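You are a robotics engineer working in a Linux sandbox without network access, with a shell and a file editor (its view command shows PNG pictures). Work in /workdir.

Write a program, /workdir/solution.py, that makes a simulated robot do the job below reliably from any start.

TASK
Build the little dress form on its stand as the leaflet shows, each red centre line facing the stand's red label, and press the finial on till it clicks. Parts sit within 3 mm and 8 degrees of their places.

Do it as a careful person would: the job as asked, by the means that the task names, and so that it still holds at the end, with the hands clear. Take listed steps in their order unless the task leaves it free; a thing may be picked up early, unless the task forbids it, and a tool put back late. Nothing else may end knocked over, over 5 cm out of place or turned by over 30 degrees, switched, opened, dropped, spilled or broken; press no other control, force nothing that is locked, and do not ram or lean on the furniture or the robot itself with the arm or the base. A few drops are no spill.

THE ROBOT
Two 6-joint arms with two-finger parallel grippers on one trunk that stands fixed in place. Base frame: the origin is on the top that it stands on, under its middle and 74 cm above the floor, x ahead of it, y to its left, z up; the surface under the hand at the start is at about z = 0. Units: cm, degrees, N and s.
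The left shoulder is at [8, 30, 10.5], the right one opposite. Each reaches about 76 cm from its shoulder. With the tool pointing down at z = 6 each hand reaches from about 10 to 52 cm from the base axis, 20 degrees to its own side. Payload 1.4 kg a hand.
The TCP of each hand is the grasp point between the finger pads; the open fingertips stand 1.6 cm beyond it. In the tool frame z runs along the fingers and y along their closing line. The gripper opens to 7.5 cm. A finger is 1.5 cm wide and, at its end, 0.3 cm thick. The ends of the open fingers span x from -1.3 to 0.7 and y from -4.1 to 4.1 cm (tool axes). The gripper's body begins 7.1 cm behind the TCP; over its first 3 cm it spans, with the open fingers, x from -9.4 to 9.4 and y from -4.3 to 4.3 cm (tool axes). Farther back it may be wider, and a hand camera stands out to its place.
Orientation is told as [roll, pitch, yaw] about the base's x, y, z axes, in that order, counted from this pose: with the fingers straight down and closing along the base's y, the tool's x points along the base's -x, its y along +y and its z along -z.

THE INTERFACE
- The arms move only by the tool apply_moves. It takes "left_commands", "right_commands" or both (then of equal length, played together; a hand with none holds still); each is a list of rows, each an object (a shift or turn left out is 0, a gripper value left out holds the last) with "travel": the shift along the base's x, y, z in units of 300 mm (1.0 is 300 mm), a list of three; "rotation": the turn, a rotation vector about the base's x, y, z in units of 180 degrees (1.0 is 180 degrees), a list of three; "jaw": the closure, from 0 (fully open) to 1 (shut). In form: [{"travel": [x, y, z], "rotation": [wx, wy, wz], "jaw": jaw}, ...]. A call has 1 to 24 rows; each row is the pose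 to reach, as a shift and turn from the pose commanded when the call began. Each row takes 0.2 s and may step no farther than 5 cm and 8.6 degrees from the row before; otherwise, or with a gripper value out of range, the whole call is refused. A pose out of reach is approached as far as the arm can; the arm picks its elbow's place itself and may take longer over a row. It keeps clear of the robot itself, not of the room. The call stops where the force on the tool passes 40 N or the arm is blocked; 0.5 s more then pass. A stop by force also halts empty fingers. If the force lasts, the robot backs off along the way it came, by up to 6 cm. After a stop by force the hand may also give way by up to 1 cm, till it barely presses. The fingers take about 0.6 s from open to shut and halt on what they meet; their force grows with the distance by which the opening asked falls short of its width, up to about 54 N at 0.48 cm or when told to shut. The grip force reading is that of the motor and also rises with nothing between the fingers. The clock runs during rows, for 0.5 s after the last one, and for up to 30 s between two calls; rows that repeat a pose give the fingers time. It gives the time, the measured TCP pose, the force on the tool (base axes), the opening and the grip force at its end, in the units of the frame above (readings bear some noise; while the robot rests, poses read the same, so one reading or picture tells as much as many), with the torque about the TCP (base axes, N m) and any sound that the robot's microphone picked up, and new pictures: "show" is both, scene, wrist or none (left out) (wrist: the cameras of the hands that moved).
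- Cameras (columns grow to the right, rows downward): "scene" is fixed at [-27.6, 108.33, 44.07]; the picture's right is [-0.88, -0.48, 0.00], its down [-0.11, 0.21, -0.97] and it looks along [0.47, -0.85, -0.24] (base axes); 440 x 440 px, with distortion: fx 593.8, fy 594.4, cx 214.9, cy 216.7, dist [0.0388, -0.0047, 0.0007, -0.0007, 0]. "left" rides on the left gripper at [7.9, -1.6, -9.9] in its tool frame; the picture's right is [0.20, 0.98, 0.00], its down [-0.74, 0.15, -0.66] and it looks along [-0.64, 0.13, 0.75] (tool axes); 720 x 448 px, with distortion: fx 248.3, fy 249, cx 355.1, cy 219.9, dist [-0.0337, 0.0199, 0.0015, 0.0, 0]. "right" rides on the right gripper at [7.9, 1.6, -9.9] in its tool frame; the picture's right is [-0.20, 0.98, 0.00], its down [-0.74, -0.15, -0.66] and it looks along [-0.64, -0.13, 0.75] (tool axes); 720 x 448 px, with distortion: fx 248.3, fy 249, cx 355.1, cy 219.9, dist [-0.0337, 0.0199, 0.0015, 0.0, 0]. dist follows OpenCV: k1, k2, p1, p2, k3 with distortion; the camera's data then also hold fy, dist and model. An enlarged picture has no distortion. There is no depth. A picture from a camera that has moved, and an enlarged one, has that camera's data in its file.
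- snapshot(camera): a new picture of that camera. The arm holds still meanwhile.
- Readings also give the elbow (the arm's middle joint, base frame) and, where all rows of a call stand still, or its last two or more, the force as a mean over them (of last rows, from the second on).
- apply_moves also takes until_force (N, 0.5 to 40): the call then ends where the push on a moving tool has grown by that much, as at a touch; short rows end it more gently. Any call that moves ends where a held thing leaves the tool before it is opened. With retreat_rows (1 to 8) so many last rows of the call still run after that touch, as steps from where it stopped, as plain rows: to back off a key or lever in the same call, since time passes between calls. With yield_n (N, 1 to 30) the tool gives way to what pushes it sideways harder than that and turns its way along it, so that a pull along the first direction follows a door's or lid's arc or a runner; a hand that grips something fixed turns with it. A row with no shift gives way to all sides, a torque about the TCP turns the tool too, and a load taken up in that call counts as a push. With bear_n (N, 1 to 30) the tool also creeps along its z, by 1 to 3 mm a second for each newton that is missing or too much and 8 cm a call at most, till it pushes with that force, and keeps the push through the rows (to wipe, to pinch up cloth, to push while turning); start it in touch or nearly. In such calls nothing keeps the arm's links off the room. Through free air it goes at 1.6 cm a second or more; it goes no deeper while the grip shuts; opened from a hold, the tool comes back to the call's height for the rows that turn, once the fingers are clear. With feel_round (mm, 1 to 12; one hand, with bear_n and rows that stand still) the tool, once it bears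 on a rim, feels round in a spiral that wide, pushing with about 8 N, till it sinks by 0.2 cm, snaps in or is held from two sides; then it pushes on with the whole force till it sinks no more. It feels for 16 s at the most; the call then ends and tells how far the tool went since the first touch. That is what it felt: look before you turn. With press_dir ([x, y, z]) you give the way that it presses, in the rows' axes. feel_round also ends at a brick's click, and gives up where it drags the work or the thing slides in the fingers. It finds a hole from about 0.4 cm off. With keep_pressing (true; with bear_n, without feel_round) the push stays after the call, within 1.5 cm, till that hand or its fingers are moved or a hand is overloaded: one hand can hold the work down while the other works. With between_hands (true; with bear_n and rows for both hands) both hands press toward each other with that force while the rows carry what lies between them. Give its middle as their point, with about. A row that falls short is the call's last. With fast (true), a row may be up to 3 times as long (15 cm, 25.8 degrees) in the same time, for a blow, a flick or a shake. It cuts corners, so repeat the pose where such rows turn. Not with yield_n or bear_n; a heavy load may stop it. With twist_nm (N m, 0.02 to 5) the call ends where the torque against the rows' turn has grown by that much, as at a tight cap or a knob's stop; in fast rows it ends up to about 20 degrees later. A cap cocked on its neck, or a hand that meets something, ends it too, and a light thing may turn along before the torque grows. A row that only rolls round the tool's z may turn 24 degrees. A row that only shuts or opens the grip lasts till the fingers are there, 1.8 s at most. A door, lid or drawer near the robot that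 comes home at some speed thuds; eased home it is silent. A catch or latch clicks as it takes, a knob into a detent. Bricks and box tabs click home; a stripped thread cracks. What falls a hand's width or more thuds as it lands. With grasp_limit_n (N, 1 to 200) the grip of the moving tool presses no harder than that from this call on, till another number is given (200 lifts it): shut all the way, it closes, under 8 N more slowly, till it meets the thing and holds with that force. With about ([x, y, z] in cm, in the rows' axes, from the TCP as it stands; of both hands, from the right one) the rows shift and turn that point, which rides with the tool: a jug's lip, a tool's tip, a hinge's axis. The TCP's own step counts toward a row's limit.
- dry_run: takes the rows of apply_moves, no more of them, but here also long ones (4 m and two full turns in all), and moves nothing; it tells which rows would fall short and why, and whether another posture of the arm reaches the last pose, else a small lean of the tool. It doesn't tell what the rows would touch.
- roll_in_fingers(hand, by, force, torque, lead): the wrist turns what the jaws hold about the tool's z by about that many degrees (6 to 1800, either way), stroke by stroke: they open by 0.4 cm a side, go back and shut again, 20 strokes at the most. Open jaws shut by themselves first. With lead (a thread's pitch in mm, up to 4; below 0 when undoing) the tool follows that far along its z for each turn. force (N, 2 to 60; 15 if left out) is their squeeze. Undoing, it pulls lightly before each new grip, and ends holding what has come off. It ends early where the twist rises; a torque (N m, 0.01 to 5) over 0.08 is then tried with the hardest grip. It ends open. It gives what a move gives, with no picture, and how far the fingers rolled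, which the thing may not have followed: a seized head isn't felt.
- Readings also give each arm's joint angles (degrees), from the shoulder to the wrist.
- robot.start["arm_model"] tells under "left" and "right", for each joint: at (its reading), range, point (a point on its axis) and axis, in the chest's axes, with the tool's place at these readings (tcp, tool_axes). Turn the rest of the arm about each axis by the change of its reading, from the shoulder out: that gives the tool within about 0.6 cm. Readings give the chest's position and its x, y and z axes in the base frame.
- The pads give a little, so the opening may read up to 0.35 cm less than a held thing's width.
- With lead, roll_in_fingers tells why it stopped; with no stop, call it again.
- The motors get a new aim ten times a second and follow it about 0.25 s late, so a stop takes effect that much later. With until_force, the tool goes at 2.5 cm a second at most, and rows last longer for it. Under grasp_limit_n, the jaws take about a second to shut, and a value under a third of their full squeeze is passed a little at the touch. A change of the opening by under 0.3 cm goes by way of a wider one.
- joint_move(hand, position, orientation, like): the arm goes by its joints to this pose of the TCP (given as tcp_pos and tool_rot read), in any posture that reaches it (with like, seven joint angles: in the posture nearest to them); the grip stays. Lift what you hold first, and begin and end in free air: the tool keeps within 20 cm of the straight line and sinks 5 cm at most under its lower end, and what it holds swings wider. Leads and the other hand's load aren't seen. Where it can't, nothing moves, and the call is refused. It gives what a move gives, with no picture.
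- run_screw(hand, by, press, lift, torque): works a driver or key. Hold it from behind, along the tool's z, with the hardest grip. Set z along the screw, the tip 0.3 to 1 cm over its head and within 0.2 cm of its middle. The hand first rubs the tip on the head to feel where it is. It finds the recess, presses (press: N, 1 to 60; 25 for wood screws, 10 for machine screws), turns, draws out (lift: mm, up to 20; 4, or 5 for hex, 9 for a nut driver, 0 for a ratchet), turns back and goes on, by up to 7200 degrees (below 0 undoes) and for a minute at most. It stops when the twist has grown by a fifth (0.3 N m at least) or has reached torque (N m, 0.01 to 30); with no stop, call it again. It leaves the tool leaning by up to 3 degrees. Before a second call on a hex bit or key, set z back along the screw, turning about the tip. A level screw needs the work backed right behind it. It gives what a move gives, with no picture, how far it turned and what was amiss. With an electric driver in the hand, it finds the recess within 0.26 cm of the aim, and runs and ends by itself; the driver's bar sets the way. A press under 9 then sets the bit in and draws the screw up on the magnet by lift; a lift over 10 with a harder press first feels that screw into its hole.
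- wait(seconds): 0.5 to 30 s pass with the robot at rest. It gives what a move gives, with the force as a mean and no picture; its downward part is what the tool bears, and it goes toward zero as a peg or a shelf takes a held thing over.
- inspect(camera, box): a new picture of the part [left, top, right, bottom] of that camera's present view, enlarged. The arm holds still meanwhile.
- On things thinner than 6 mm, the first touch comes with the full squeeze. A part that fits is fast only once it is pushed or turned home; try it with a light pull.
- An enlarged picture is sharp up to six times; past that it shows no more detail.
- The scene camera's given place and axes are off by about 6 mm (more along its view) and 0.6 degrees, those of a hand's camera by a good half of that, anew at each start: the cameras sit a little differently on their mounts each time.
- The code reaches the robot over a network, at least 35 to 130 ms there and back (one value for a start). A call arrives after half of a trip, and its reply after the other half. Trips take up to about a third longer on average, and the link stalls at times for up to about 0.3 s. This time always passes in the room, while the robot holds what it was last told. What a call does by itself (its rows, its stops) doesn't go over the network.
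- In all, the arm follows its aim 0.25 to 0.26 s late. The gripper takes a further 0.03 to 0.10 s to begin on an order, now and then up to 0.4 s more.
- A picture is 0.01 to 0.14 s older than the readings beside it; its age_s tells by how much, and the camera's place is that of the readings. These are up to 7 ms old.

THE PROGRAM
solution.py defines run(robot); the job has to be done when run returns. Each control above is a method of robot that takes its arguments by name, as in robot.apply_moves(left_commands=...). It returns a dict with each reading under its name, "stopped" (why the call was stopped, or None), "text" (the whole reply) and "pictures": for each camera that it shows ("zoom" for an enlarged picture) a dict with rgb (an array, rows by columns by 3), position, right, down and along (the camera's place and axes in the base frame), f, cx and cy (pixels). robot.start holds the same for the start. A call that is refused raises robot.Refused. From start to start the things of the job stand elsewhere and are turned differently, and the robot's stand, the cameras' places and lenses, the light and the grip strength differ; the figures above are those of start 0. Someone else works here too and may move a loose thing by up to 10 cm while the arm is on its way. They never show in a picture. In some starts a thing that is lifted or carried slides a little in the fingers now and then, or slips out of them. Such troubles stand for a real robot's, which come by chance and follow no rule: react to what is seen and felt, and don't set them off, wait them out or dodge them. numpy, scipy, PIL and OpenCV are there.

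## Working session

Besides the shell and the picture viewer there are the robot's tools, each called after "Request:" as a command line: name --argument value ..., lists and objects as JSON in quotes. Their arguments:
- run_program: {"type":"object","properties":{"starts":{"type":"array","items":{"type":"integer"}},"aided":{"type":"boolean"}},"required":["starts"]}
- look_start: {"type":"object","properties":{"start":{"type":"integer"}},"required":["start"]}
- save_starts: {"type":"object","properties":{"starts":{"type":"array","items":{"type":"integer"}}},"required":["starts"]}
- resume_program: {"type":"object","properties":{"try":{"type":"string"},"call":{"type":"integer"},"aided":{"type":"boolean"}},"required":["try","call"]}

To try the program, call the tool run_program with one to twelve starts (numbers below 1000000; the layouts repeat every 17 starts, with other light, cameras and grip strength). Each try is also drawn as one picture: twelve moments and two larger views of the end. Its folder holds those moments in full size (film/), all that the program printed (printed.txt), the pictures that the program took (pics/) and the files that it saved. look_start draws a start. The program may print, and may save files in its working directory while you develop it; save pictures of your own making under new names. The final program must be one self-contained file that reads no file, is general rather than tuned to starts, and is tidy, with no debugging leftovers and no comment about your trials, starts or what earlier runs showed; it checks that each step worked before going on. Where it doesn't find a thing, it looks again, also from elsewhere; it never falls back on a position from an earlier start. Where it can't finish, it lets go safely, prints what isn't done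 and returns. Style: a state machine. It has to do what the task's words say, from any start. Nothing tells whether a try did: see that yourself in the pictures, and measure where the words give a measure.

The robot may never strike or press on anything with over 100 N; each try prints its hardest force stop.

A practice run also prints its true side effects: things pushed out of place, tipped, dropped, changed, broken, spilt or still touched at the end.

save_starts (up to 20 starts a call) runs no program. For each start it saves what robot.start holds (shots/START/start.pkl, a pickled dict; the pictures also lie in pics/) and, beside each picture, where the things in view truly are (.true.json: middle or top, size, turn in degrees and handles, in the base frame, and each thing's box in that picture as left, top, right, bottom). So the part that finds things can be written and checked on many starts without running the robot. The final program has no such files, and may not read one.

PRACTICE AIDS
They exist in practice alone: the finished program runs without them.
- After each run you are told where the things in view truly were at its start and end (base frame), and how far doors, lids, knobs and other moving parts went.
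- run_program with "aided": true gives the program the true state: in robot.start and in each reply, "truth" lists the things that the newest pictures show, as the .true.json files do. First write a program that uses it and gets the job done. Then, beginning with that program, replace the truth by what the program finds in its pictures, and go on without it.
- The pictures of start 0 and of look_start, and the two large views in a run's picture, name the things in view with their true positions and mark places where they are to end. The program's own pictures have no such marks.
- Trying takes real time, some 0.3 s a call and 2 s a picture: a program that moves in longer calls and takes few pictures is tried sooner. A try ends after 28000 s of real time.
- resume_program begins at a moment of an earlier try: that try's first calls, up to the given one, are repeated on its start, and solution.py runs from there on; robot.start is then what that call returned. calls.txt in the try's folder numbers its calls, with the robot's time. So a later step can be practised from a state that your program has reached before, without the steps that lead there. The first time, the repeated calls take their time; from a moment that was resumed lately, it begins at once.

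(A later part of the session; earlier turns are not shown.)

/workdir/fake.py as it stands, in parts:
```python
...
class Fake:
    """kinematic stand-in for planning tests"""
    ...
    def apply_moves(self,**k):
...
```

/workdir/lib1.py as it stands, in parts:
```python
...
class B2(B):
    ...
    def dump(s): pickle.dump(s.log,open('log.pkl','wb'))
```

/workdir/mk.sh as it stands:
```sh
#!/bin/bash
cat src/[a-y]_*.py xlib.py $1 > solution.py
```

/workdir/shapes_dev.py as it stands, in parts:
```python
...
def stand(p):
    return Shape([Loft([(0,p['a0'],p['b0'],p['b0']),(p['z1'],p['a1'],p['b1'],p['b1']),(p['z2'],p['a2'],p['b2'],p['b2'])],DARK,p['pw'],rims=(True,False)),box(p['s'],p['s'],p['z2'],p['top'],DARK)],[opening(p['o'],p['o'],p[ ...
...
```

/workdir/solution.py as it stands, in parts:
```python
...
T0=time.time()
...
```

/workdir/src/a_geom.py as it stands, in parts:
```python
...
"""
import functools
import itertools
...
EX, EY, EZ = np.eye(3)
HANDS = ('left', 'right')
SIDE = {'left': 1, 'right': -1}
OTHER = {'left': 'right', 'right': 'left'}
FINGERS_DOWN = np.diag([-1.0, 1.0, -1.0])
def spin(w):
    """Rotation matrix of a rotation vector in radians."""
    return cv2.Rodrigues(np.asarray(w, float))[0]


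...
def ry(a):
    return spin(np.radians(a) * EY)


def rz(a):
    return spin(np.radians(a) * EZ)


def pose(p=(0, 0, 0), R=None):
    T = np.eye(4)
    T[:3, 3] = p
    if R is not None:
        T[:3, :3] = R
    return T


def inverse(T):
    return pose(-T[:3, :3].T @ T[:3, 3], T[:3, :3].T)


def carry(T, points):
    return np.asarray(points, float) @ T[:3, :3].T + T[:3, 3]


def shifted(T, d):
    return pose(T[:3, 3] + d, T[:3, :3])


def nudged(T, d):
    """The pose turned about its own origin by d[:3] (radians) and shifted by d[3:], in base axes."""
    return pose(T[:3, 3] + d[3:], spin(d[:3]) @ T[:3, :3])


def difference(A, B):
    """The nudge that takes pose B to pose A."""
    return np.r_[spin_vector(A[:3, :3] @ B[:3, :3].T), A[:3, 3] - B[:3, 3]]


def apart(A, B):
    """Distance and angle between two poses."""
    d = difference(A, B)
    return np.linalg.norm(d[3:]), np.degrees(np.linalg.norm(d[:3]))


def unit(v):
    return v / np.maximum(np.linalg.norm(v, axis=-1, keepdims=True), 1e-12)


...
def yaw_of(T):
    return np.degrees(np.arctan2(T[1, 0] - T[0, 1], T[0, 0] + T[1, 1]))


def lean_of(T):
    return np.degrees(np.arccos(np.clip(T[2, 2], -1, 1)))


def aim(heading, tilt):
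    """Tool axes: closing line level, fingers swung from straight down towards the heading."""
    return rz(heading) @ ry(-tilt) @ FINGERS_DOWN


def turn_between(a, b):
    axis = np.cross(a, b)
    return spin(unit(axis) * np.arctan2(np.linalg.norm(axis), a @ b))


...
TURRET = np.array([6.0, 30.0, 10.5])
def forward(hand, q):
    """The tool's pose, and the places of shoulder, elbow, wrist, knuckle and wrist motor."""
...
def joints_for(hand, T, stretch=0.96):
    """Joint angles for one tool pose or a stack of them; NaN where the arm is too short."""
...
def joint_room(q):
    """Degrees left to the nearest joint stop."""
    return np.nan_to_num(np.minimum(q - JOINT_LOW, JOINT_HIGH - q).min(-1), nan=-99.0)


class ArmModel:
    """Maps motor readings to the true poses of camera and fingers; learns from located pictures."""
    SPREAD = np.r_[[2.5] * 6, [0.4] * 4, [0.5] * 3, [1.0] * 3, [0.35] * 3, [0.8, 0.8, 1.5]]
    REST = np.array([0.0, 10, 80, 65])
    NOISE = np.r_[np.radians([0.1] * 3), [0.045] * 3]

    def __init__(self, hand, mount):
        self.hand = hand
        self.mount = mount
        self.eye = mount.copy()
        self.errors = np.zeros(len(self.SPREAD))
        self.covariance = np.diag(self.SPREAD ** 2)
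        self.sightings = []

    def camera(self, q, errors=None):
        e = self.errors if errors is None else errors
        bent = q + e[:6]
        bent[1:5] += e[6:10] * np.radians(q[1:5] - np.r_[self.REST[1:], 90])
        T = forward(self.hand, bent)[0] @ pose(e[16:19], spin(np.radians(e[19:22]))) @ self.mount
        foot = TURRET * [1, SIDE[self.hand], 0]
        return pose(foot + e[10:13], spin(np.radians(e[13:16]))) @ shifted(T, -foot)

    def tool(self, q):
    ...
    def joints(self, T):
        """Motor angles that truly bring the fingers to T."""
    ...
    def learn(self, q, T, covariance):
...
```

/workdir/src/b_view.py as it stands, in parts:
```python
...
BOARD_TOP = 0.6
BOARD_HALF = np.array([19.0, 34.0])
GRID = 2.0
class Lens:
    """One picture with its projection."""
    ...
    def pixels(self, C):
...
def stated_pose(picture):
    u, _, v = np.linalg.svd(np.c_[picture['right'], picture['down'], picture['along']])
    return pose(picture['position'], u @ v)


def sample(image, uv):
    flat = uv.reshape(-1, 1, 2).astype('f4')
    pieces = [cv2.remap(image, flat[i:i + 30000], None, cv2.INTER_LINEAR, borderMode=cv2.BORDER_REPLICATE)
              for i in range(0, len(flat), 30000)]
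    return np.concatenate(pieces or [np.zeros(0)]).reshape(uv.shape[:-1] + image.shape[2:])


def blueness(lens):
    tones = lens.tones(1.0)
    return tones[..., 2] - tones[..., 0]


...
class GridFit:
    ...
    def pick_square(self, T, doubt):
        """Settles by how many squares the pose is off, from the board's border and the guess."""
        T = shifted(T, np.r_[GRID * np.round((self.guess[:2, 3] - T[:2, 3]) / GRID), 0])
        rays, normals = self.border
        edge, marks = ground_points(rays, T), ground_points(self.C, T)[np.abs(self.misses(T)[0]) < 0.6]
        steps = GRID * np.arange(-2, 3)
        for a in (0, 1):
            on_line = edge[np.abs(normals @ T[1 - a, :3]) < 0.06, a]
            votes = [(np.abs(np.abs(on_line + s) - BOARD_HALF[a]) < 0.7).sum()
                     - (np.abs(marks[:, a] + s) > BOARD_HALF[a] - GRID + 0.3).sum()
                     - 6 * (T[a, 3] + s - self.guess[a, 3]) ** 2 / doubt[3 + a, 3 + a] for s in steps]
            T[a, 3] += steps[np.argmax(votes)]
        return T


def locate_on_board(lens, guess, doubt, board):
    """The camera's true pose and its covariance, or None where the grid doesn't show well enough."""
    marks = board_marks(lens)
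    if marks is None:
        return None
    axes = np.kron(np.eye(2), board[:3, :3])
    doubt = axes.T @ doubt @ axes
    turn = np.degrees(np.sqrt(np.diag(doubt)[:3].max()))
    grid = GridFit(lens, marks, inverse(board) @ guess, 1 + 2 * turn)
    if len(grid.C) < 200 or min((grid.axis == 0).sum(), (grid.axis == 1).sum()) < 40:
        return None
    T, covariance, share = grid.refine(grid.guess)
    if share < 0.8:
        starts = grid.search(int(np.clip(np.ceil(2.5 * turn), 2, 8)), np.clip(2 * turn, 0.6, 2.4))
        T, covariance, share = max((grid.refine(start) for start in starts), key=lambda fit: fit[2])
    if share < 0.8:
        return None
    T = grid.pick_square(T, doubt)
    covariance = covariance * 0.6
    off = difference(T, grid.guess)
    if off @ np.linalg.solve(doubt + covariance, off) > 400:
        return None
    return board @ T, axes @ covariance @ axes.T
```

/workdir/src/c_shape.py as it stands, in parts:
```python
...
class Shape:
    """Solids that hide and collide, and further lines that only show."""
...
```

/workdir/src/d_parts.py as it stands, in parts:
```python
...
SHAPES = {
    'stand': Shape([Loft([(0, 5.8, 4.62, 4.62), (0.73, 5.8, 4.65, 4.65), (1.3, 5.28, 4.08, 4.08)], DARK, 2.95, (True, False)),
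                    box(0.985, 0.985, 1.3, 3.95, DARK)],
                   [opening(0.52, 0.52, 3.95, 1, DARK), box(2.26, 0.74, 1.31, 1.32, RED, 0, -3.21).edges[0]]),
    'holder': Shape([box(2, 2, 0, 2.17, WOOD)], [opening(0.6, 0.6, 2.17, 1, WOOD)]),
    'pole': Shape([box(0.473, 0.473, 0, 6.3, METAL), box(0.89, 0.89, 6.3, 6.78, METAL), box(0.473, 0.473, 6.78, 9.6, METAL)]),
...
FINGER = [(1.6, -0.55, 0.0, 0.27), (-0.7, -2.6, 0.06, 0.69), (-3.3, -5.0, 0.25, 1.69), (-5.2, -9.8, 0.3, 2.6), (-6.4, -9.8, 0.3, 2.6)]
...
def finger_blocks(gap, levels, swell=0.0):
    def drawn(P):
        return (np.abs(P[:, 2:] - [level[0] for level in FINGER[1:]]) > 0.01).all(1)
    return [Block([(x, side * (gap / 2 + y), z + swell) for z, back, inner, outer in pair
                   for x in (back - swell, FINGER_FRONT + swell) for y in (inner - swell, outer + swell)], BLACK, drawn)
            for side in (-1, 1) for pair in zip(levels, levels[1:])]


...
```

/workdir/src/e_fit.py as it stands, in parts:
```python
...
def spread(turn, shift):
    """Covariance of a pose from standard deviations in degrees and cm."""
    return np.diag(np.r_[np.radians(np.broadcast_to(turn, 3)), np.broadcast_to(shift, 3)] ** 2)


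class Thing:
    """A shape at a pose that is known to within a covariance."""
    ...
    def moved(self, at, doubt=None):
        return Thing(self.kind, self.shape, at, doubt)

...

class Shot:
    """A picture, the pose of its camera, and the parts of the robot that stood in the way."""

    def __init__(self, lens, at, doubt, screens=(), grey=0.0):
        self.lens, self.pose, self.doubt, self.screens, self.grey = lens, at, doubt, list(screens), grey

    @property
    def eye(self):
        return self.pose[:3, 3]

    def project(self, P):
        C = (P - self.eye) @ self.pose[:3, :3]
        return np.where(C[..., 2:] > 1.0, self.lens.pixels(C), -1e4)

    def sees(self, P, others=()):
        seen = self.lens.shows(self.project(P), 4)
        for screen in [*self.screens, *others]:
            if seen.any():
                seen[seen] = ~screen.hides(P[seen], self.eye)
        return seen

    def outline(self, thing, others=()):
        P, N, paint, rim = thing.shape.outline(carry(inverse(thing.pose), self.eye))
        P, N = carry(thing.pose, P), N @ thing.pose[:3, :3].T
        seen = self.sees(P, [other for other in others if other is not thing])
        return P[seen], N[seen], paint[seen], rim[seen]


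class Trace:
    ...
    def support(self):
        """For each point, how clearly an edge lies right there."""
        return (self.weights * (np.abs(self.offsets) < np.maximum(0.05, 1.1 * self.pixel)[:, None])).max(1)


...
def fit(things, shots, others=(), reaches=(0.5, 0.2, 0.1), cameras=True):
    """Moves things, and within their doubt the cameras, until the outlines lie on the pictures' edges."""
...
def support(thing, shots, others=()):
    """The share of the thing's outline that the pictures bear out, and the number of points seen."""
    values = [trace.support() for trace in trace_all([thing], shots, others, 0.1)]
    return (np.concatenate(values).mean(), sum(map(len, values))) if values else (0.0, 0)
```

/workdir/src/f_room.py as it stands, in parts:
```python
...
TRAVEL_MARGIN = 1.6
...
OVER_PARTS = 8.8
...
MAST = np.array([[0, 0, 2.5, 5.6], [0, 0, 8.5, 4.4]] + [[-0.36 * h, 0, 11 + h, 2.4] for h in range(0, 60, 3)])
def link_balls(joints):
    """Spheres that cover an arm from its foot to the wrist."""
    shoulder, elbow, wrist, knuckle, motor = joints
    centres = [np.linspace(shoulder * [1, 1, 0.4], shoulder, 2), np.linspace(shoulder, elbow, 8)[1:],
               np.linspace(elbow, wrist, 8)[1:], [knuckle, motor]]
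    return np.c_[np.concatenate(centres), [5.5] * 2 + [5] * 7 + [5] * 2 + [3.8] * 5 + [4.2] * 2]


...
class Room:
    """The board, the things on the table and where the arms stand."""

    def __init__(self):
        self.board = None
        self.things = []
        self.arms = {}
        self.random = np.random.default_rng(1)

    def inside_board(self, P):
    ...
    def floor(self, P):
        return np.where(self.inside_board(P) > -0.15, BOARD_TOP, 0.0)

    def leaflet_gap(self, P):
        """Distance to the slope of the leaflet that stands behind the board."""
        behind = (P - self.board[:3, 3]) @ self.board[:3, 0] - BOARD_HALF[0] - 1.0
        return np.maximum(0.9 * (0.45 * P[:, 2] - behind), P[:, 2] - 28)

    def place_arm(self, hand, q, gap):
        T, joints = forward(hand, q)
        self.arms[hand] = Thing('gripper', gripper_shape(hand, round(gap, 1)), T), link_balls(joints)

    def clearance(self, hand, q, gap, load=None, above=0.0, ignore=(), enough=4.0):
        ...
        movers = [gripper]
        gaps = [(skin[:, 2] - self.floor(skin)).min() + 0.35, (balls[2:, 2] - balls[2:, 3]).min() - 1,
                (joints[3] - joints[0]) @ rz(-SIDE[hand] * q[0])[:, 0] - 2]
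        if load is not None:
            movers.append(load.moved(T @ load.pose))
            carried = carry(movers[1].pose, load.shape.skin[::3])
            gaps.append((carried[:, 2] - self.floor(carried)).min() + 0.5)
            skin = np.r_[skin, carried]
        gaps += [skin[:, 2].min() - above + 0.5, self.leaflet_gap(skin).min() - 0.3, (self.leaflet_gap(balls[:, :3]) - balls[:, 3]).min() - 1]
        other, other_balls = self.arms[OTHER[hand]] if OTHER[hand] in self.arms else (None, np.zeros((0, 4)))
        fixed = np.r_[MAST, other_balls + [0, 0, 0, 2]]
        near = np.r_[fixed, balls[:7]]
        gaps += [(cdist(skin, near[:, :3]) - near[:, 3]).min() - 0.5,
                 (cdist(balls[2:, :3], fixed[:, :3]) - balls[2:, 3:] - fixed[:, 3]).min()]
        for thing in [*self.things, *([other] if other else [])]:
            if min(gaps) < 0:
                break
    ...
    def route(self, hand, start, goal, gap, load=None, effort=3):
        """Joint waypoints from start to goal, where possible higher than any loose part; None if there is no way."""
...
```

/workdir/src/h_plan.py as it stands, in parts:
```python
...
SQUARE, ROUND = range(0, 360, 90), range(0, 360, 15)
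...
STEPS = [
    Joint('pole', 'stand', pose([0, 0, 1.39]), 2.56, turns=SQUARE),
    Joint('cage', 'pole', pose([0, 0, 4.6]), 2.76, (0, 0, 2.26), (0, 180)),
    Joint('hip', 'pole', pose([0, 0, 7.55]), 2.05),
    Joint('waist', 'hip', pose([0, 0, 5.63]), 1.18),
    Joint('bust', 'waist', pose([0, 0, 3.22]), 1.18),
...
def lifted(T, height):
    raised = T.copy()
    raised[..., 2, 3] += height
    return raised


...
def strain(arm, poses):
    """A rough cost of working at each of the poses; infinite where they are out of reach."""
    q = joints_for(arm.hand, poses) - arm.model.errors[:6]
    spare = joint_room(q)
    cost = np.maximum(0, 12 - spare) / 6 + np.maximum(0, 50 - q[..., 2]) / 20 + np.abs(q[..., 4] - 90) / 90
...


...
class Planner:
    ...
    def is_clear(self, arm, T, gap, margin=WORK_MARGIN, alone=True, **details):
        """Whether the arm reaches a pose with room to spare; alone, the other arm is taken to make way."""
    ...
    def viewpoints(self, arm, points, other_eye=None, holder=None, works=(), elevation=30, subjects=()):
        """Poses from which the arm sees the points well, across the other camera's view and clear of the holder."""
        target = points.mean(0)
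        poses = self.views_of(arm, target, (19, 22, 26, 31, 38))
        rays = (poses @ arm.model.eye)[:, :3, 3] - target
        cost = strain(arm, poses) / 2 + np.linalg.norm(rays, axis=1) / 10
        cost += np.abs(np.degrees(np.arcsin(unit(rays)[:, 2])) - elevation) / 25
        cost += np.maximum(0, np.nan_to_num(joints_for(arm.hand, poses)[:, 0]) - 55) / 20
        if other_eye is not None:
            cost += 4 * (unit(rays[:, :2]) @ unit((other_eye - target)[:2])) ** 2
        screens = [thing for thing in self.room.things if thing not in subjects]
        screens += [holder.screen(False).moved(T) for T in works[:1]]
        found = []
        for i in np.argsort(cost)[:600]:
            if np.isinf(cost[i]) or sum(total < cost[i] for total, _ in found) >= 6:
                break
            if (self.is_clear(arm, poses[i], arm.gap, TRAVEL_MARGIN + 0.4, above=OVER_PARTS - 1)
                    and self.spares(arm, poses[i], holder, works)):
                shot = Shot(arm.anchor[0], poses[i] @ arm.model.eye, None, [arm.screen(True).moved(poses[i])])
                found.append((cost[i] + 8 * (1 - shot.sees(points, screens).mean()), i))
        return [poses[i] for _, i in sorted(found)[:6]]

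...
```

View /workdir/runs/015_start3/film.png

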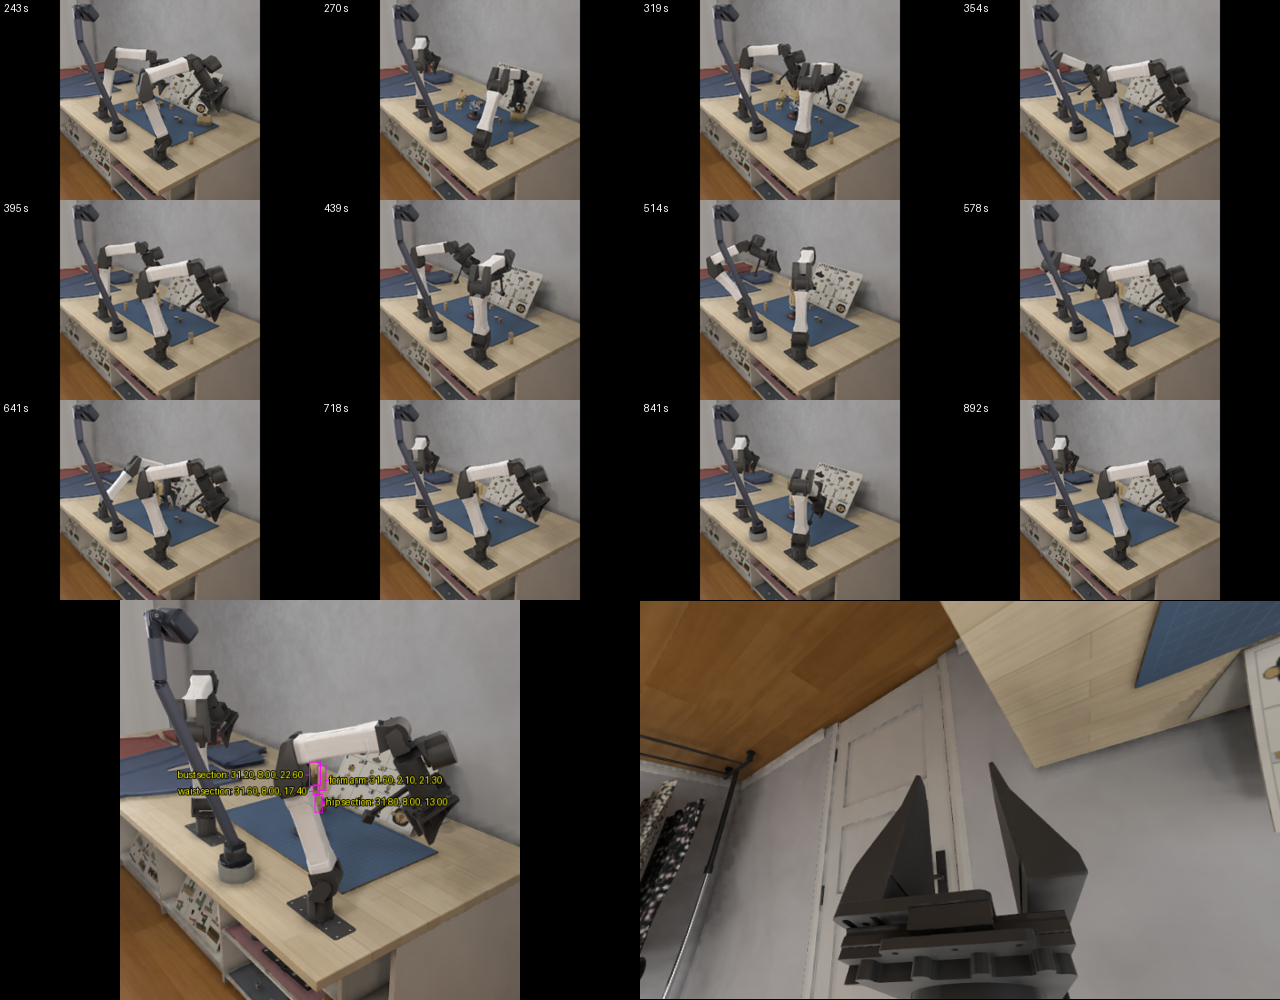

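```bash
cd /workdir && cp -r src src_bak1 && python3 - <<'E'
def sub(path, old, new):
    s=open(path).read(); assert s.count(old)==1,(path,old,s.count(old)); open(path,'w').write(s.replace(old,new))
g='src/a_geom.py'
sub(g,"SPREAD = np.r_[[2.5] * 6, [0.4] * 4, [0.5] * 3, [1.0] * 3, [0.35] * 3, [0.8, 0.8, 1.5]]",
      "SPREAD = np.r_[[2.5] * 6, [0.4] * 4, [2.0, 2.0, 0.5], [1.0, 1.0, 2.0], [0.35] * 3, [0.8, 0.8, 1.5]]")
sub(g,"""        self.eye = mount.copy()
""","""        self.eye = mount.copy()
        self.foot = TURRET * [1, SIDE[hand], 0]
""")
sub(g,"""        foot = TURRET * [1, SIDE[self.hand], 0]
        return pose(foot + e[10:13], spin(np.radians(e[13:16]))) @ shifted(T, -foot)
""","""        return pose(self.foot + e[10:13], spin(np.radians(e[13:16]))) @ shifted(T, -self.foot)
""")
s=open(g).read()
s=s.rstrip('\n')+'''

    def rebase(self, T):
        """Takes what was learnt over into a frame that differs a little by T."""
        self.errors[10:13] = carry(T, self.foot + self.errors[10:13]) - self.foot
        self.errors[15] += yaw_of(T)
        for sighting in self.sightings:
            sighting[1] = T @ sighting[1]

'''
open(g,'w').write(s)

v='src/b_view.py'
sub(v,'''        """Settles by how many squares the pose is off, from the board's border and the guess."""''',
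      '''        """Settles by how many squares the pose is off, from the board's border and the guess; None if unsure."""''')
sub(v,"steps = GRID * np.arange(-2, 3)","steps = GRID * np.arange(-5, 6)")
sub(v,"""            T[a, 3] += steps[np.argmax(votes)]
""","""            if max(votes) - sorted(votes)[-2] < 25:
                return None
            T[a, 3] += steps[np.argmax(votes)]
""")
sub(v,"np.clip(np.ceil(2.5 * turn), 2, 8)","np.clip(np.ceil(2.5 * turn), 2, 10)")
sub(v,"""    if share < 0.8:
        return None
    T = grid.pick_square(T, doubt)
""","""    T = grid.pick_square(T, doubt) if share >= 0.8 else None
    if T is None:
        return None
""")

f='src/e_fit.py'
sub(f,'''class Shot:
    """A picture, the pose of its camera, and the parts of the robot that stood in the way."""

    def __init__(self, lens, at, doubt, screens=(), grey=0.0):
        self.lens, self.pose, self.doubt, self.screens, self.grey = lens, at, doubt, list(screens), grey
''','''class Balls:
    """Spheres that stand for the robot's links and mast."""

    def __init__(self, balls):
        self.centres, self.radii = balls[:, :3], balls[:, 3] - 1.0

    def hides(self, P, eye):
        length = np.linalg.norm(P - eye, axis=1)[:, None]
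        along = (P - eye) @ (self.centres - eye).T / length
        aside = ((self.centres - eye) ** 2).sum(1) - along ** 2
        return ((along > 0) & (along < length) & (aside < self.radii ** 2)).any(1)


class Shot:
    """A picture, the pose of its camera, and what of the robot stood in the way: its own hand and other screens."""

    def __init__(self, lens, at, doubt, hand=None, screens=(), grey=0.0):
        self.lens, self.pose, self.doubt, self.grey = lens, at, doubt, grey
        self.hand, self.screens = hand, list(screens)
        self.motors, self.located = None, False
''')
sub(f,"for screen in [*self.screens, *others]:","for screen in [*([self.hand.moved(self.pose @ self.hand.pose)] if self.hand else []), *self.screens, *others]:")

r='src/f_room.py'
sub(r,"""        self.things = []
        self.arms = {}
""","""        self.things = []
        self.unseen = 11.0
        self.arms = {}
""")
sub(r,'''    """The board, the things on the table and where the arms stand."""''','''    """The board, the things on the table, how high those may be that aren't found yet, and where the arms stand."""''')
sub(r,"gaps += [skin[:, 2].min() - above + 0.5, self.leaflet_gap(skin).min() - 0.3, (self.leaflet_gap(balls[:, :3]) - balls[:, 3]).min() - 1]",
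"""gaps += [skin[:, 2].min() - max(above, self.unseen) + 0.5, self.leaflet_gap(skin).min() - 0.3,
                 (self.leaflet_gap(balls[:, :3]) - balls[:, 3]).min() - 1]""")
E
cat > src/g_rig.py <<'E'

# ---------------------------------------------------------------- driving the robot

FULL_GAP = 7.5
BOARD_BLUE = 0.46


class Trouble(Exception):
    """A step didn't work out."""


class Lost(Trouble):
    """The part has left the fingers."""


def between(A, B, step):
    """Poses along the straight line from A to B."""
    distance, angle = apart(B, A)
    count = int(max(distance / step, angle / (2.4 * step))) + 1
    return [nudged(A, difference(B, A) * i / count) for i in range(count + 1)]


class Arm:
    """One arm with its hand and camera. Poses given to it are true poses, not motor readings."""

    def __init__(self, rig, hand):
        self.rig, self.hand, self.room = rig, hand, rig.room
        self.model = ArmModel(hand, inverse(self.reading) @ stated_pose(rig.robot.start['pictures'][hand]))
        self.load = None
        self.grey = 0.0
        self.anchor = None

    @property
    def other(self):
        return self.rig.arms[OTHER[self.hand]]

    @property
    def reading(self):
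        turn = Rotation.from_euler('xyz', self.rig.readings[self.hand + '_tool_rot'], degrees=True)
        return pose(self.rig.readings[self.hand + '_tcp_pos'], turn.as_matrix() @ FINGERS_DOWN)

    @property
    def motors(self):
        return joints_for(self.hand, self.reading, 9)

    @property
    def gap(self):
        return self.rig.readings[self.hand + '_finger_gap']

    @property
    def force(self):
        return np.array(self.rig.readings[self.hand + '_force'])

    @property
    def tool(self):
        return self.model.tool(self.motors)

    def carried(self):
        return self.load.moved(self.tool @ self.load.pose)

    def can_reach(self, T, spare=3.0):
        return joint_room(joints_for(self.hand, T)) > -6 and joint_room(self.model.joints(T)) > spare

    def reading_for(self, T):
        q = self.model.joints(T)
        if np.isnan(q).any():
            raise Trouble('a pose is out of reach')
        return forward(self.hand, q)[0]

    def call(self, rows, **options):
        reply = self.rig.note(self.rig.robot.apply_moves(**{self.hand + '_commands': rows}, **options))
        return reply.get('stopped')

    def play(self, poses, **options):
        """Runs the motors through the poses, the first being the present one; tells why it stopped short."""
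        for first in range(0, len(poses) - 1, 24):
            steps = [difference(T, poses[first]) for T in poses[first + 1:first + 25]]
            rows = [{'travel': (d[3:] / 30).tolist(), 'rotation': (d[:3] / np.pi).tolist()} for d in steps]
            stopped = self.call(rows, **options)
            if stopped:
                return stopped
        return None

    def slide(self, T, step=1.5, **options):
        return self.play(between(self.reading, self.reading_for(T), step), **options)

    def settle(self, T, tolerance=0.08, tries=3):
        """Closes in on a nearby pose until the readings agree with it."""
        for _ in range(tries):
            distance, angle = apart(self.tool, T)
            if distance < tolerance and angle < 8 * tolerance or self.slide(T, 0.8):
                return

    def follow(self, waypoints):
        """Goes along joint waypoints at an even pace, with a soft start and end."""
        fine = [forward(self.hand, a + (b - a) * t)[0] for a, b in zip(waypoints, waypoints[1:])
                for t in np.linspace(0, 1, int(np.abs(b - a).max() / 0.7) + 2)[1:]]
        steps = [apart(a, b) for a, b in zip(fine, fine[1:])]
        length = np.cumsum([0] + [max(distance, angle / 1.9) for distance, angle in steps])
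        pace, marks = 2.6 if self.load else 3.3, [0.0]
        while marks[-1] < length[-1]:
            marks.append(marks[-1] + min(pace, 0.8 + 0.6 * marks[-1], 0.6 + 0.4 * (length[-1] - marks[-1])))
        poses = [self.reading]
        for i in np.minimum(np.searchsorted(length, marks[1:] or [0]), len(fine) - 1):
            poses += between(poses[-1], self.reading_for(fine[i]), 3.5)[1:]
        return self.play(poses)

    def travel(self, T, effort=3):
        """Goes round everything to the pose; False where there is no way."""
        self.rig.update_room()
        start, goal = joints_for(self.hand, self.tool, 9), joints_for(self.hand, T)
        waypoints = self.room.route(self.hand, start, goal, self.gap, self.load, effort)
        if waypoints is None:
            return False
        stopped = self.follow(waypoints)
        if stopped or apart(self.tool, T)[0] > 2.5:
            raise Trouble(f'the {self.hand} arm was held up on its way ({stopped})')
        return True

    def open_to(self, gap, **options):
        self.call([{'jaw': float(np.clip(1 - gap / FULL_GAP, 0, 1))}] * 3, **options)

    def screen(self, own):
        return Thing('gripper', gripper_shape(self.hand, round(self.gap, 1), 0.12, not own), self.tool)

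    def shot_of(self, lens, at, doubt):
        links = [link_balls(forward(arm.hand, joints_for(arm.hand, arm.tool, 9))[1]) for arm in (self, self.other)]
        screens = [self.other.screen(False), Balls(np.concatenate([MAST, links[0][:9], links[1]]))]
        shot = Shot(lens, at, doubt, self.screen(True).moved(inverse(self.model.eye)), screens, self.grey)
        shot.motors = self.motors
        return shot

    def find_fingers(self, lens):
        """Measures where the camera truly sits, from the outline of the fingers."""
        fingers = Thing('fingers', Shape(finger_blocks(self.gap, FINGER[:3])), np.eye(4), spread(0.01, 0.001))
        shot = Shot(lens, self.model.mount, spread(0.35, 0.35))
        fit([fingers], [shot], reaches=(1.2, 0.6, 0.3, 0.15))
        if support(fingers, [shot])[0] > 0.45:
            self.model.eye = shot.pose
            return True
        return False

    def snapshot(self, picture=None):
        """A whole picture, which is also the anchor for enlarged ones."""
        picture = picture or self.rig.note(self.rig.robot.snapshot(camera=self.hand))['pictures'][self.hand]
        shot = self.shot_of(Lens(picture), self.model.camera(self.motors), self.model.doubt(self.motors))
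        if self.room.board is not None:
            self.locate(shot)
        self.anchor = copy.copy(shot)
        return shot

    def locate(self, shot):
        """Places the camera of a whole picture; where that shows the grid, it also improves the calibration."""
        at, doubt = self.model.camera(shot.motors), self.model.doubt(shot.motors)
        located = locate_on_board(shot.lens, at, doubt, self.room.board)
        if located:
            self.model.learn(shot.motors, *located)
            gain = doubt @ np.linalg.inv(doubt + located[1])
            at, doubt = nudged(at, gain @ difference(located[0], at)), doubt - gain @ doubt + spread(0.03, 0.01)
            blue = blueness(shot.lens)
            self.grey += (BOARD_BLUE - np.median(blue[blue > 0.2]) - self.grey) / len(self.model.sightings)
        shot.pose, shot.doubt, shot.grey, shot.located = at, doubt, self.grey, bool(located)

    def camera(self):
        """The camera's present pose and its covariance, carried on from the last picture where that is near."""
        q, anchor = self.motors, self.anchor
        away = np.abs(q - anchor.motors).max()
        if away > 8:
            return self.model.camera(q), self.model.doubt(q)
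        return (nudged(self.model.camera(q), difference(anchor.pose, self.model.camera(anchor.motors))),
                anchor.doubt + spread(min(0.1, 0.3 * away), min(0.045, 0.15 * away)))

    def zoom(self, points):
        """An enlarged picture that takes in the points."""
        lens = self.anchor.lens
        uv = np.clip(lens.pixels(carry(inverse(self.camera()[0]), points)), 0, lens.size)
        half = lens.size / 2 * np.clip(((uv.max(0) - uv.min(0) + 16) / lens.size).max(), 1 / 6, 0.9)
        centre = np.clip((uv.max(0) + uv.min(0)) / 2, half, lens.size - half)
        corners = [int(v) for v in (*(centre - half), *(centre + half))]
        picture = self.rig.note(self.rig.robot.inspect(camera=self.hand, box=corners))['pictures']['zoom']
        return self.shot_of(Lens(picture), *self.camera())


class Rig:
    """The robot with its latest readings."""

    def __init__(self, robot):
        self.robot = robot
        self.readings = dict(robot.start)
        self.heard = ''
        self.room = Room()
        self.arms = {hand: Arm(self, hand) for hand in HANDS}

    def note(self, reply):
        self.readings.update(reply)
        self.heard += f" {reply.get('heard') or ''}".rstrip()
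        return reply

    def pause(self, seconds=0.5):
        self.note(self.robot.wait(seconds=seconds))

    def update_room(self):
        for hand, arm in self.arms.items():
            self.room.place_arm(hand, joints_for(hand, arm.tool, 9), arm.gap)

    def recentre(self, shots):
        """Moves the board, and all that was measured on it, so that the calibrated arms stand on their feet."""
        left, right = (arm.model.foot + arm.model.errors[10:13] * [1, 1, 0] for arm in self.arms.values())
        T = pose(TURRET * EX, turn_between(unit(left - right), EY)) @ pose(-(left + right) / 2)
        self.room.board = T @ self.room.board
        for arm in self.arms.values():
            arm.model.rebase(T)
        for shot in [*shots, *(arm.anchor for arm in self.arms.values())]:
            shot.pose = T @ shot.pose
E
sed -i 's/^import functools/import copy\nimport functools/' src/a_geom.py
sed -i 's/shot = Shot(arm.anchor\[0\], poses\[i\] @ arm.model.eye, None, \[arm.screen(True).moved(poses\[i\])\])/shot = Shot(arm.anchor.lens, poses[i] @ arm.model.eye, None, screens=[arm.screen(True).moved(poses[i])])/' src/h_plan.py
cat > src/i_scout.py <<'E'

# ---------------------------------------------------------------- looking round

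def parked(hand):
    return pose([22, SIDE[hand] * 47, 24], aim(SIDE[hand] * 20, 30))


def lookout(hand):
    return pose([30, SIDE[hand] * 27, 22], aim(-SIDE[hand] * 60, 25))


def find_board(shots):
    """A rough pose of the board, from where the pictures show blue; None if there is too little."""
    x, y = np.mgrid[-10:80, -75:76]
    cells = np.c_[x.ravel(), y.ravel(), np.full(x.size, BOARD_TOP)]
    votes = np.zeros(len(cells), 'f4')
    for shot in shots:
        seen = shot.sees(cells) & (np.linalg.norm(cells - shot.eye, axis=1) < 60)
        votes[seen] += np.where(sample(blueness(shot.lens), shot.project(cells[seen])) > 0.2, 1, -1)
    around = np.stack(np.mgrid[-44:45, -44:45], -1)
    best = (400, None)
    for yaw in range(-44, 45, 2):
        outside = (np.abs(around @ rz(yaw)[:2, :2]) - BOARD_HALF).max(-1)
        kernel = np.clip(-outside, -1, 1) * (outside < 4)
        score = cv2.filter2D(np.sign(votes).reshape(x.shape), -1, kernel, borderType=cv2.BORDER_CONSTANT)
        if score.max() > best[0]:
            best = (score.max(), pose(cells[score.argmax()] * [1, 1, 0], rz(yaw)))
    return best[1]


class Scout:
    """Takes pictures of a region of the table, each from where it adds most to those there are."""

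    def __init__(self, planner, centre, radius, shots=()):
        self.planner, self.room, self.shots = planner, planner.room, list(shots)
        self.cells = self.room.table_cells(centre, radius, min(4.0, radius / 6)) + EZ
        self.seen = np.zeros((len(self.cells), 6))
        self.tried = {hand: [] for hand in HANDS}
        for shot in self.shots:
            self.count(shot)

    def worth(self, eye):
        """How well a camera there would show each cell, and from which side."""
        rays = eye - self.cells
        distance = np.linalg.norm(rays, axis=-1)
        side = (np.arctan2(rays[..., 1], rays[..., 0]) * 3 / np.pi % 6).astype(int) % 6
        return np.minimum(33 / distance, 1) ** 3 * np.clip(3 * rays[..., 2] / distance - 1, 0, 1), side

    def count(self, shot):
        worth, side = self.worth(shot.eye)
        self.seen[np.arange(len(side)), side] += worth * shot.sees(self.cells, self.room.things)

    def gain(self, eye, seen):
        worth, side = self.worth(eye)
        need = np.exp(-0.7 * self.seen.sum(1, keepdims=True) - self.seen)
        return (worth * seen * need[np.arange(len(need)), side]).mean(-1)

    def options(self, arm):
        """Tool poses, the most promising first."""
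        places = itertools.product((10, 18, 26, 34, 42), SIDE[arm.hand] * np.arange(-4, 53, 8), (17, 23))
        turns = [aim(heading, tilt) for heading in range(-180, 180, 20) for tilt in (5, 20, 35)]
        poses = np.array([pose(place, turn) for place in places for turn in turns])
        poses = poses[strain(arm, poses) < (1.2 if len(arm.model.sightings) > 3 else 0.4)]
        cameras = poses @ arm.model.eye
        C = (self.cells - cameras[:, None, :3, 3]) @ cameras[:, :3, :3]
        slope = C[..., :2] / np.maximum(C[..., 2:], 0.01)
        free = (np.abs(slope) < [1.35, 0.85]).all(-1) & ((slope[..., 1] < -0.05) | (np.abs(slope[..., 0]) > 0.85))
        gains = self.gain(cameras[:, None, :3, 3], free)
        found = []
        for i in np.argsort(-gains)[:300]:
            if sum(gain > 0.9 * gains[i] for gain, _ in found) >= 4:
                break
            if (all(sum(apart(poses[i], T)) > 12 for T in self.tried[arm.hand])
                    and self.planner.is_clear(arm, poses[i], arm.gap, TRAVEL_MARGIN + 1, alone=False, above=OVER_PARTS + 2)):
                shot = arm.shot_of(arm.anchor.lens, cameras[i], None)
                shot.screens[1] = Balls(np.r_[MAST, self.room.arms[OTHER[arm.hand]][1], self.room.arms[arm.hand][1][:2]])
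                found.append((self.gain(shot.eye, shot.sees(self.cells, self.room.things)), i))
        return [(gain, poses[i]) for gain, i in sorted(found, reverse=True)[:4]]

    def look(self, arms):
        """One more picture, by whichever of the arms can show most; False if none gets anywhere."""
        self.planner.rig.update_room()
        options = sorted(((gain, arm, T) for arm in arms for gain, T in self.options(arm)), key=lambda option: -option[0])
        for _, arm, T in options:
            self.tried[arm.hand].append(T)
            if arm.travel(T, 1):
                self.planner.rig.pause()
                self.shots.append(arm.snapshot())
                self.count(self.shots[-1])
                return True
        return False
E
python3 - <<'E'
def sub(path, old, new):
    s=open(path).read(); assert s.count(old)==1,(path,old,s.count(old)); open(path,'w').write(s.replace(old,new))
sub('/workdir/src/f_room.py','''    def place_arm(self''','''    def table_cells(self, centre, radius, step):
        """A grid of places round the centre at which a part could stand."""
        steps = np.arange(-radius, radius + 0.01, step)
        cells = np.array(list(itertools.product(centre[0] + steps, centre[1] + steps, [0])))
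        cells[:, 2] = self.floor(cells)
        feet = cdist(cells[:, :2], TURRET[:2] * [[0, 0], [1, 1], [1, -1]]).min(1)
        free = (feet > 6) & (cells[:, 0] > -2) & (np.abs(cells[:, 1]) < 60) & (self.leaflet_gap(cells) > 0.5)
        return cells[free & (np.linalg.norm(cells[:, :2] - centre[:2], axis=1) <= radius)]

    def place_arm(self''')
E
cat > xlib.py <<'E'

import pickle,time,io,os
np.set_printoptions(precision=2,suppress=True,linewidth=200)
NAMES=dict(hip='hip',waist='waist',bust='bust',neck='neck s',arm='arm',plate='plate',finial='finial',pole='pole',stand='small form',cage='cage')
def kind_of(t):
    for k,n in NAMES.items():
        if n in t['name']: return k
def truth_pose(kind,t):
    off=dict(arm=[.33,0,0],hip=[0,-.13,0],bust=[0,.22,0]).get(kind,[0,0,0])
    return pose(np.r_[t['centre'][:2],max(t['foot_top_z'][0],.6) if t['foot_top_z'][0]>.3 else 0]+rz(t['yaw'])@off,rz(t['yaw']))
_gs=gripper_shape
def gripper_shape(*a):
    s=_gs(*a); s.key=a; return s
def show(T): return '%s yaw %.1f lean %.1f'%(T[:3,3],yaw_of(T),lean_of(T))
KNOWN={'stopped','text','clock','chest position','chest axes','pictures','arm_model','truth'}|{h+'_'+k for h in HANDS for k in ('tcp_pos','tool_rot','force','wrist_torque','finger_gap','grasp_force','joint angles','elbow')}
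CALLS=[]; T0=time.time()
class Counter:
    def __init__(self,robot,n=0): self.r=robot; self.n=n; self.start=robot.start; self.Refused=robot.Refused; self.last={}
    def __getattr__(self,name):
        f=getattr(self.r,name)
        def g(**k):
            self.n+=1; t=time.time(); rep=f(**k); self.last=rep; CALLS.append((self.n,name,k,{x:v for x,v in rep.items() if x not in ('pictures','text','arm_model')},time.time()-t))
            extra=[x for x in rep if x not in KNOWN and not any(w in x for w in ('mean force','joints allow','taken','cx and cy'))]
            if extra: print('   [%d] extra'%self.n,{x:rep[x] for x in extra})
            if rep.get('stopped'): print('   [%d] stopped:'%self.n,rep['stopped'])
            return rep
        return g
def unpack_lens(png,f,centre,dist):
    return Lens(dict(rgb=cv2.imdecode(png,1),f=f[0],fy=f[1],cx=centre[0],cy=centre[1],dist=dist))
def save(path,obj,robot=None):
    G={id(v):k for k,v in globals().items() if isinstance(v,type) and getattr(v,'__module__',None)==Thing.__module__}
    G.update({id(ROUND):'ROUND',id(SQUARE):'SQUARE'})
    S={id(v):k for k,v in SHAPES.items()}; J={id(v):k for k,v in enumerate(STEPS)}
    class Pk(pickle.Pickler):
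        def persistent_id(self,o):
            if robot is not None and o is robot: return ('robot',)
            if id(o) in G: return ('g',G[id(o)])
            if id(o) in S: return ('s',S[id(o)])
            if id(o) in J: return ('j',J[id(o)])
            if isinstance(o,Shape) and hasattr(o,'key'): return ('k',o.key)
            if isinstance(o,Lens):
                if not hasattr(o,'png'): o.png=cv2.imencode('.png',o.rgb)[1]
                return ('l',(o.png,o.f,o.centre,o.distortion))
    with open(path,'wb') as f: Pk(f).dump(obj)
def load(path,robot=None):
    lenses={}
    class Un(pickle.Unpickler):
        def persistent_load(self,p):
            if p[0]=='l':
                if id(p[1][0]) not in lenses: lenses[id(p[1][0])]=unpack_lens(*p[1])
                return lenses[id(p[1][0])]
            return robot if p[0]=='robot' else globals()[p[1]] if p[0]=='g' else SHAPES[p[1]] if p[0]=='s' else STEPS[p[1]] if p[0]=='j' else gripper_shape(*p[1])
    return Un(open(path,'rb')).load()
E
cat > e6.py <<'E'
def run(robot):
    robot=Counter(robot); rig=Rig(robot); room=rig.room; P=Planner(rig); arms=list(rig.arms.values()); shots=[]
    for a in arms:
        pic=robot.start['pictures'][a.hand]
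        print(a.hand,'fingers',a.find_fingers(Lens(pic)),difference(a.model.eye,a.model.mount)[3:])
        shots.append((a,a.snapshot(pic)))
    for a in arms:
        q=a.motors; up=joints_for(a.hand,lifted(a.tool@pose(R=ry(-22)),6))
        a.follow([q,up,joints_for(a.hand,lookout(a.hand))]); rig.pause(); shots.append((a,a.snapshot()))
    room.board=find_board([s for _,s in shots]); print('board',show(room.board),time.process_time())
    for a,s in shots[::-1]: a.locate(s); print(a.hand,s.located,time.process_time())
    scout=Scout(P,room.board[:3,3],50,[s for _,s in shots])
    for a in arms:
        a.other.travel(parked(a.other.hand))
        for i in range(6):
            if scout.look([a]): shots.append((a,scout.shots[-1])); print(a.hand,show(a.tool),scout.shots[-1].located,'%.1f'%time.process_time())
    for a,s in shots:
        if not s.located: a.locate(s); print('again',s.located)
    rig.recentre([s for _,s in shots]); print('board',show(room.board),np.percentile(scout.seen.sum(1),[0,2,10,50]))
    for a in arms: print(a.model.errors,a.grey)
    truth={}
    for c in [(0,0,0,robot.start)]+CALLS:
        for t in c[3].get('truth') or []: truth[(t['name'],tuple(np.round(np.array(t['centre'])/2)))]=t
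    save('survey.pkl',(rig,[s for _,s in shots],list(truth.values())),robot)
    print([t['centre'] for t in truth.values() if 'board' in t['name']],len(truth),'real %.0f'%(time.time()-T0),'calls',robot.n,{n:round(np.mean([c[4] for c in CALLS if c[1]==n]),2) for n in {c[1] for c in CALLS}})
E
cat >> fake.py <<'E'
    def wait(self,seconds): self.n+=1; return dict(self.rd,stopped=None)
    def snapshot(self,camera): self.n+=1; return dict(self.rd,stopped=None)
    Refused=Exception
E
cat > t21.py <<'E'
from fake import *
exec(open('xlib.py').read())
import matplotlib
E
cat > t21.py <<'E'
from fake import *
exec(open('xlib.py').read())
for n in map(int,sys.argv[1:]):
    robot=Fake(n); rig=Rig(robot); room=rig.room; P=Planner(rig); arms=list(rig.arms.values())
    shots=[a.snapshot(robot.start['pictures'][a.hand]) for a in arms]
    t=time.process_time(); B=find_board(shots); true=[t['centre'] for t in robot.truth if 'board' in t['name']][0]
    print(n,B is not None and show(B),true,'%.1f'%(time.process_time()-t))
    if os.environ.get('S'):
        room.board=pose(true[:2]+[0]); Arm.locate=lambda self,s: self.model.sightings.append(0)
        for a in arms:
            up=joints_for(a.hand,lifted(a.tool@pose(R=ry(-22)),6)); print(a.motors,up,joints_for(a.hand,lookout(a.hand)))
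            a.follow([a.motors,up,joints_for(a.hand,lookout(a.hand))]); shots.append(a.snapshot())
        sc=Scout(P,room.board[:3,3],50,shots)
        for a in arms:
            print(a.other.travel(parked(a.other.hand)))
            for i in range(6): print(sc.look([a]),a.hand,show(a.tool),np.percentile(sc.seen.sum(1),[0,2,10,50]),'%.1f'%(time.process_time()-t))
        print(sc.cells[sc.seen.sum(1)<.7][:,:2].tolist())
E
python3 t21.py $(seq 0 16); S=1 python3 t21.py 1 5
```

```text
0 [36. -1.  0.] yaw -2.0 lean 0.0 [35.6, -2.0, 1.4] 0.1
1 [36. 18.  0.] yaw -2.0 lean 0.0 [35.6, 18.0, 1.4] 0.1
2 [36.  8.  0.] yaw -4.0 lean 0.0 [35.6, 8.0, 1.4] 0.1
3 [36.  7.  0.] yaw -4.0 lean 0.0 [35.6, 8.0, 1.4] 0.1
4 [36.  8.  0.] yaw 2.0 lean 0.0 [35.6, 8.0, 1.4] 0.1
5 [ 35. -12.   0.] yaw 2.0 lean 0.0 [35.6, -12.0, 1.4] 0.1
6 [37.  8.  0.] yaw 2.0 lean 0.0 [35.6, 8.0, 1.4] 0.1
7 [36.  3.  0.] yaw -2.0 lean 0.0 [35.6, 3.0, 1.4] 0.1
8 [38.  3.  0.] yaw 2.0 lean 0.0 [35.6, 3.0, 1.4] 0.1
9 [36. -1.  0.] yaw -2.0 lean 0.0 [35.6, -2.0, 1.4] 0.1
10 [36. -2.  0.] yaw -2.0 lean 0.0 [35.6, -2.0, 1.4] 0.1
11 [33. 10.  0.] yaw -8.0 lean 0.0 [35.6, 8.0, 1.4] 0.1
12 [ 38. -12.   0.] yaw -2.0 lean 0.0 [35.6, -12.0, 1.4] 0.1
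13 [35. -3.  0.] yaw 2.0 lean 0.0 [35.6, -2.0, 1.4] 0.1
14 [36.  3.  0.] yaw 2.0 lean 0.0 [35.6, 3.0, 1.4] 0.1
15 [36. -2.  0.] yaw -2.0 lean 0.0 [35.6, -2.0, 1.4] 0.1
16 [37.  7.  0.] yaw 4.0 lean 0.0 [35.6, 8.0, 1.4] 0.1
1 [36. 18.  0.] yaw -2.0 lean 0.0 [35.6, 18.0, 1.4] 0.1
[ 0.44 25.65 75.67 79.38 89.6   0.34] [ 0.5   5.45 87.78 65.46 89.77  0.52] [  1.07  -9.95  91.28  85.14  68.78 -56.38]
[ 0.35 26.49 73.1  82.61 89.78  0.45] [ 0.43  6.52 84.66 69.01 90.    0.58] [  1.07  -9.95  91.28  85.14  68.78 -56.38]
True
True left [10. 12. 17.] yaw -40.0 lean 160.0 [0.   0.   0.   0.99] 0.4
True left [26. 36. 17.] yaw 60.0 lean 160.0 [0.   0.01 0.14 1.03] 0.6
True left [26. -4. 17.] yaw -80.0 lean 160.0 [0.   0.01 0.38 1.32] 0.7
True left [18. 44. 17.] yaw -0.0 lean 160.0 [0.   0.01 0.41 1.57] 0.9
True left [10.  4. 17.] yaw -20.0 lean 160.0 [0.   0.01 0.49 1.94] 1.1
True left [26. 44. 17.] yaw 100.0 lean 160.0 [0.   0.03 0.72 2.04] 1.2
True
True right [18.  4. 17.] yaw 80.0 lean 160.0 [0.   0.41 0.77 2.3 ] 1.5
True right [ 10. -12.  17.] yaw 40.0 lean 160.0 [0.   0.55 0.95 2.45] 1.6
True right [42. -4. 17.] yaw 20.0 lean 160.0 [0.   0.61 1.02 2.67] 1.7
True right [ 18. -20.  17.] yaw 80.0 lean 160.0 [0.05 0.66 1.12 2.86] 1.8
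True right [26.  4. 17.] yaw 100.0 lean 160.0 [0.21 0.73 1.22 3.08] 2.0
True right [10. -4. 17.] yaw 40.0 lean 175.0 [0.28 0.77 1.37 3.13] 2.1
[[13.600000000000001, 32.0], [53.6, 48.0], [53.6, 52.0]]
5 [ 35. -12.   0.] yaw 2.0 lean 0.0 [35.6, -12.0, 1.4] 0.1
[ 0.38 25.7  76.12 79.48 89.69  0.48] [ 0.47  5.47 88.07 65.76 89.92  0.65] [  1.07  -9.95  91.28  85.14  68.78 -56.38]
[ 0.41 26.51 73.51 81.68 89.59  0.41] [ 0.48  6.43 85.4  67.86 89.8   0.6 ] [  1.07  -9.95  91.28  85.14  68.78 -56.38]
True
True left [10. 12. 17.] yaw -40.0 lean 160.0 [0. 0. 0. 1.] 0.4
True left [26. -4. 17.] yaw -40.0 lean 160.0 [0.   0.   0.03 1.13] 0.5
True left [26. -4. 17.] yaw -100.0 lean 160.0 [0.   0.   0.04 1.32] 0.6
True left [18. 12. 17.] yaw -100.0 lean 175.0 [0.   0.   0.05 1.58] 0.7
True left [26. 20. 17.] yaw 40.0 lean 160.0 [0.   0.   0.09 1.84] 0.9
True left [10.  4. 17.] yaw -20.0 lean 160.0 [0.   0.   0.1  2.02] 1.0
True
True right [ 26. -44.  17.] yaw -80.0 lean 160.0 [0.   0.27 0.75 2.06] 1.2
True right [ 18. -44.  17.] yaw -20.0 lean 160.0 [0.   0.28 0.93 2.25] 1.3
True right [ 26. -28.  17.] yaw -40.0 lean 160.0 [0.   0.48 1.04 2.58] 1.4
True right [10. -4. 17.] yaw 40.0 lean 175.0 [0.   0.56 1.17 2.79] 1.6
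True right [ 26. -44.  17.] yaw -80.0 lean 175.0 [0.42 0.7  1.34 3.13] 1.7
True right [34.  4. 17.] yaw 80.0 lean 160.0 [0.42 0.78 1.51 3.31] 1.9
[[1.6000000000000014, -22.0], [1.6000000000000014, -18.0], [1.6000000000000014, -14.0], [1.6000000000000014, -10.0], [1.6000000000000014, -6.0]]
```

```bash
cd /workdir && python3 - <<'E'
def sub(path, old, new):
    s=open(path).read(); assert s.count(old)==1,(path,old,s.count(old)); open(path,'w').write(s.replace(old,new))
f='src/i_scout.py'
sub(f,"pose([30, SIDE[hand] * 27, 22], aim(-SIDE[hand] * 60, 25))","pose([28, SIDE[hand] * 25, 21], aim(-SIDE[hand] * 50, 28))")
sub(f,"        poses = poses[strain(arm, poses) < (1.2 if len(arm.model.sightings) > 3 else 0.4)]\n","        most_strain, margin = (1.2, TRAVEL_MARGIN + 1) if len(arm.model.sightings) > 3 else (0.4, 3.9)\n        poses = poses[strain(arm, poses) < most_strain]\n")
sub(f,"arm.gap, TRAVEL_MARGIN + 1, alone=False","arm.gap, margin, alone=False")
sub('e6.py',"    scout=Scout(","    rig.recentre([s for _,s in shots]); print('board',show(room.board))\n    scout=Scout(")
E
S=1 python3 t21.py 2 | head -8; ./mk.sh e6.py
```

```text
2 [36.  8.  0.] yaw -4.0 lean 0.0 [35.6, 8.0, 1.4] 0.1
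[-38.5    5.85 101.54  72.31  90.39 -38.3 ] [-47.71  -8.02 101.04  71.37  74.29 -45.44] [  5.99 -18.9  101.31  76.66  70.96 -40.46]
[ 0.4  26.53 73.65 81.52 89.59  0.3 ] [ 0.46  6.42 85.58 67.7  89.75  0.49] [  5.99 -18.9  101.31  76.66  70.96 -40.46]
True
True left [10.  4. 17.] yaw -40.0 lean 160.0 [0. 0. 0. 1.] 0.4
True left [26. 28. 17.] yaw 40.0 lean 160.0 [0.   0.   0.04 1.06] 0.6
True left [26. -4. 17.] yaw -40.0 lean 160.0 [0.   0.   0.23 1.29] 0.7
True left [18. 12. 17.] yaw -100.0 lean 175.0 [0.   0.   0.46 1.5 ] 0.9
```

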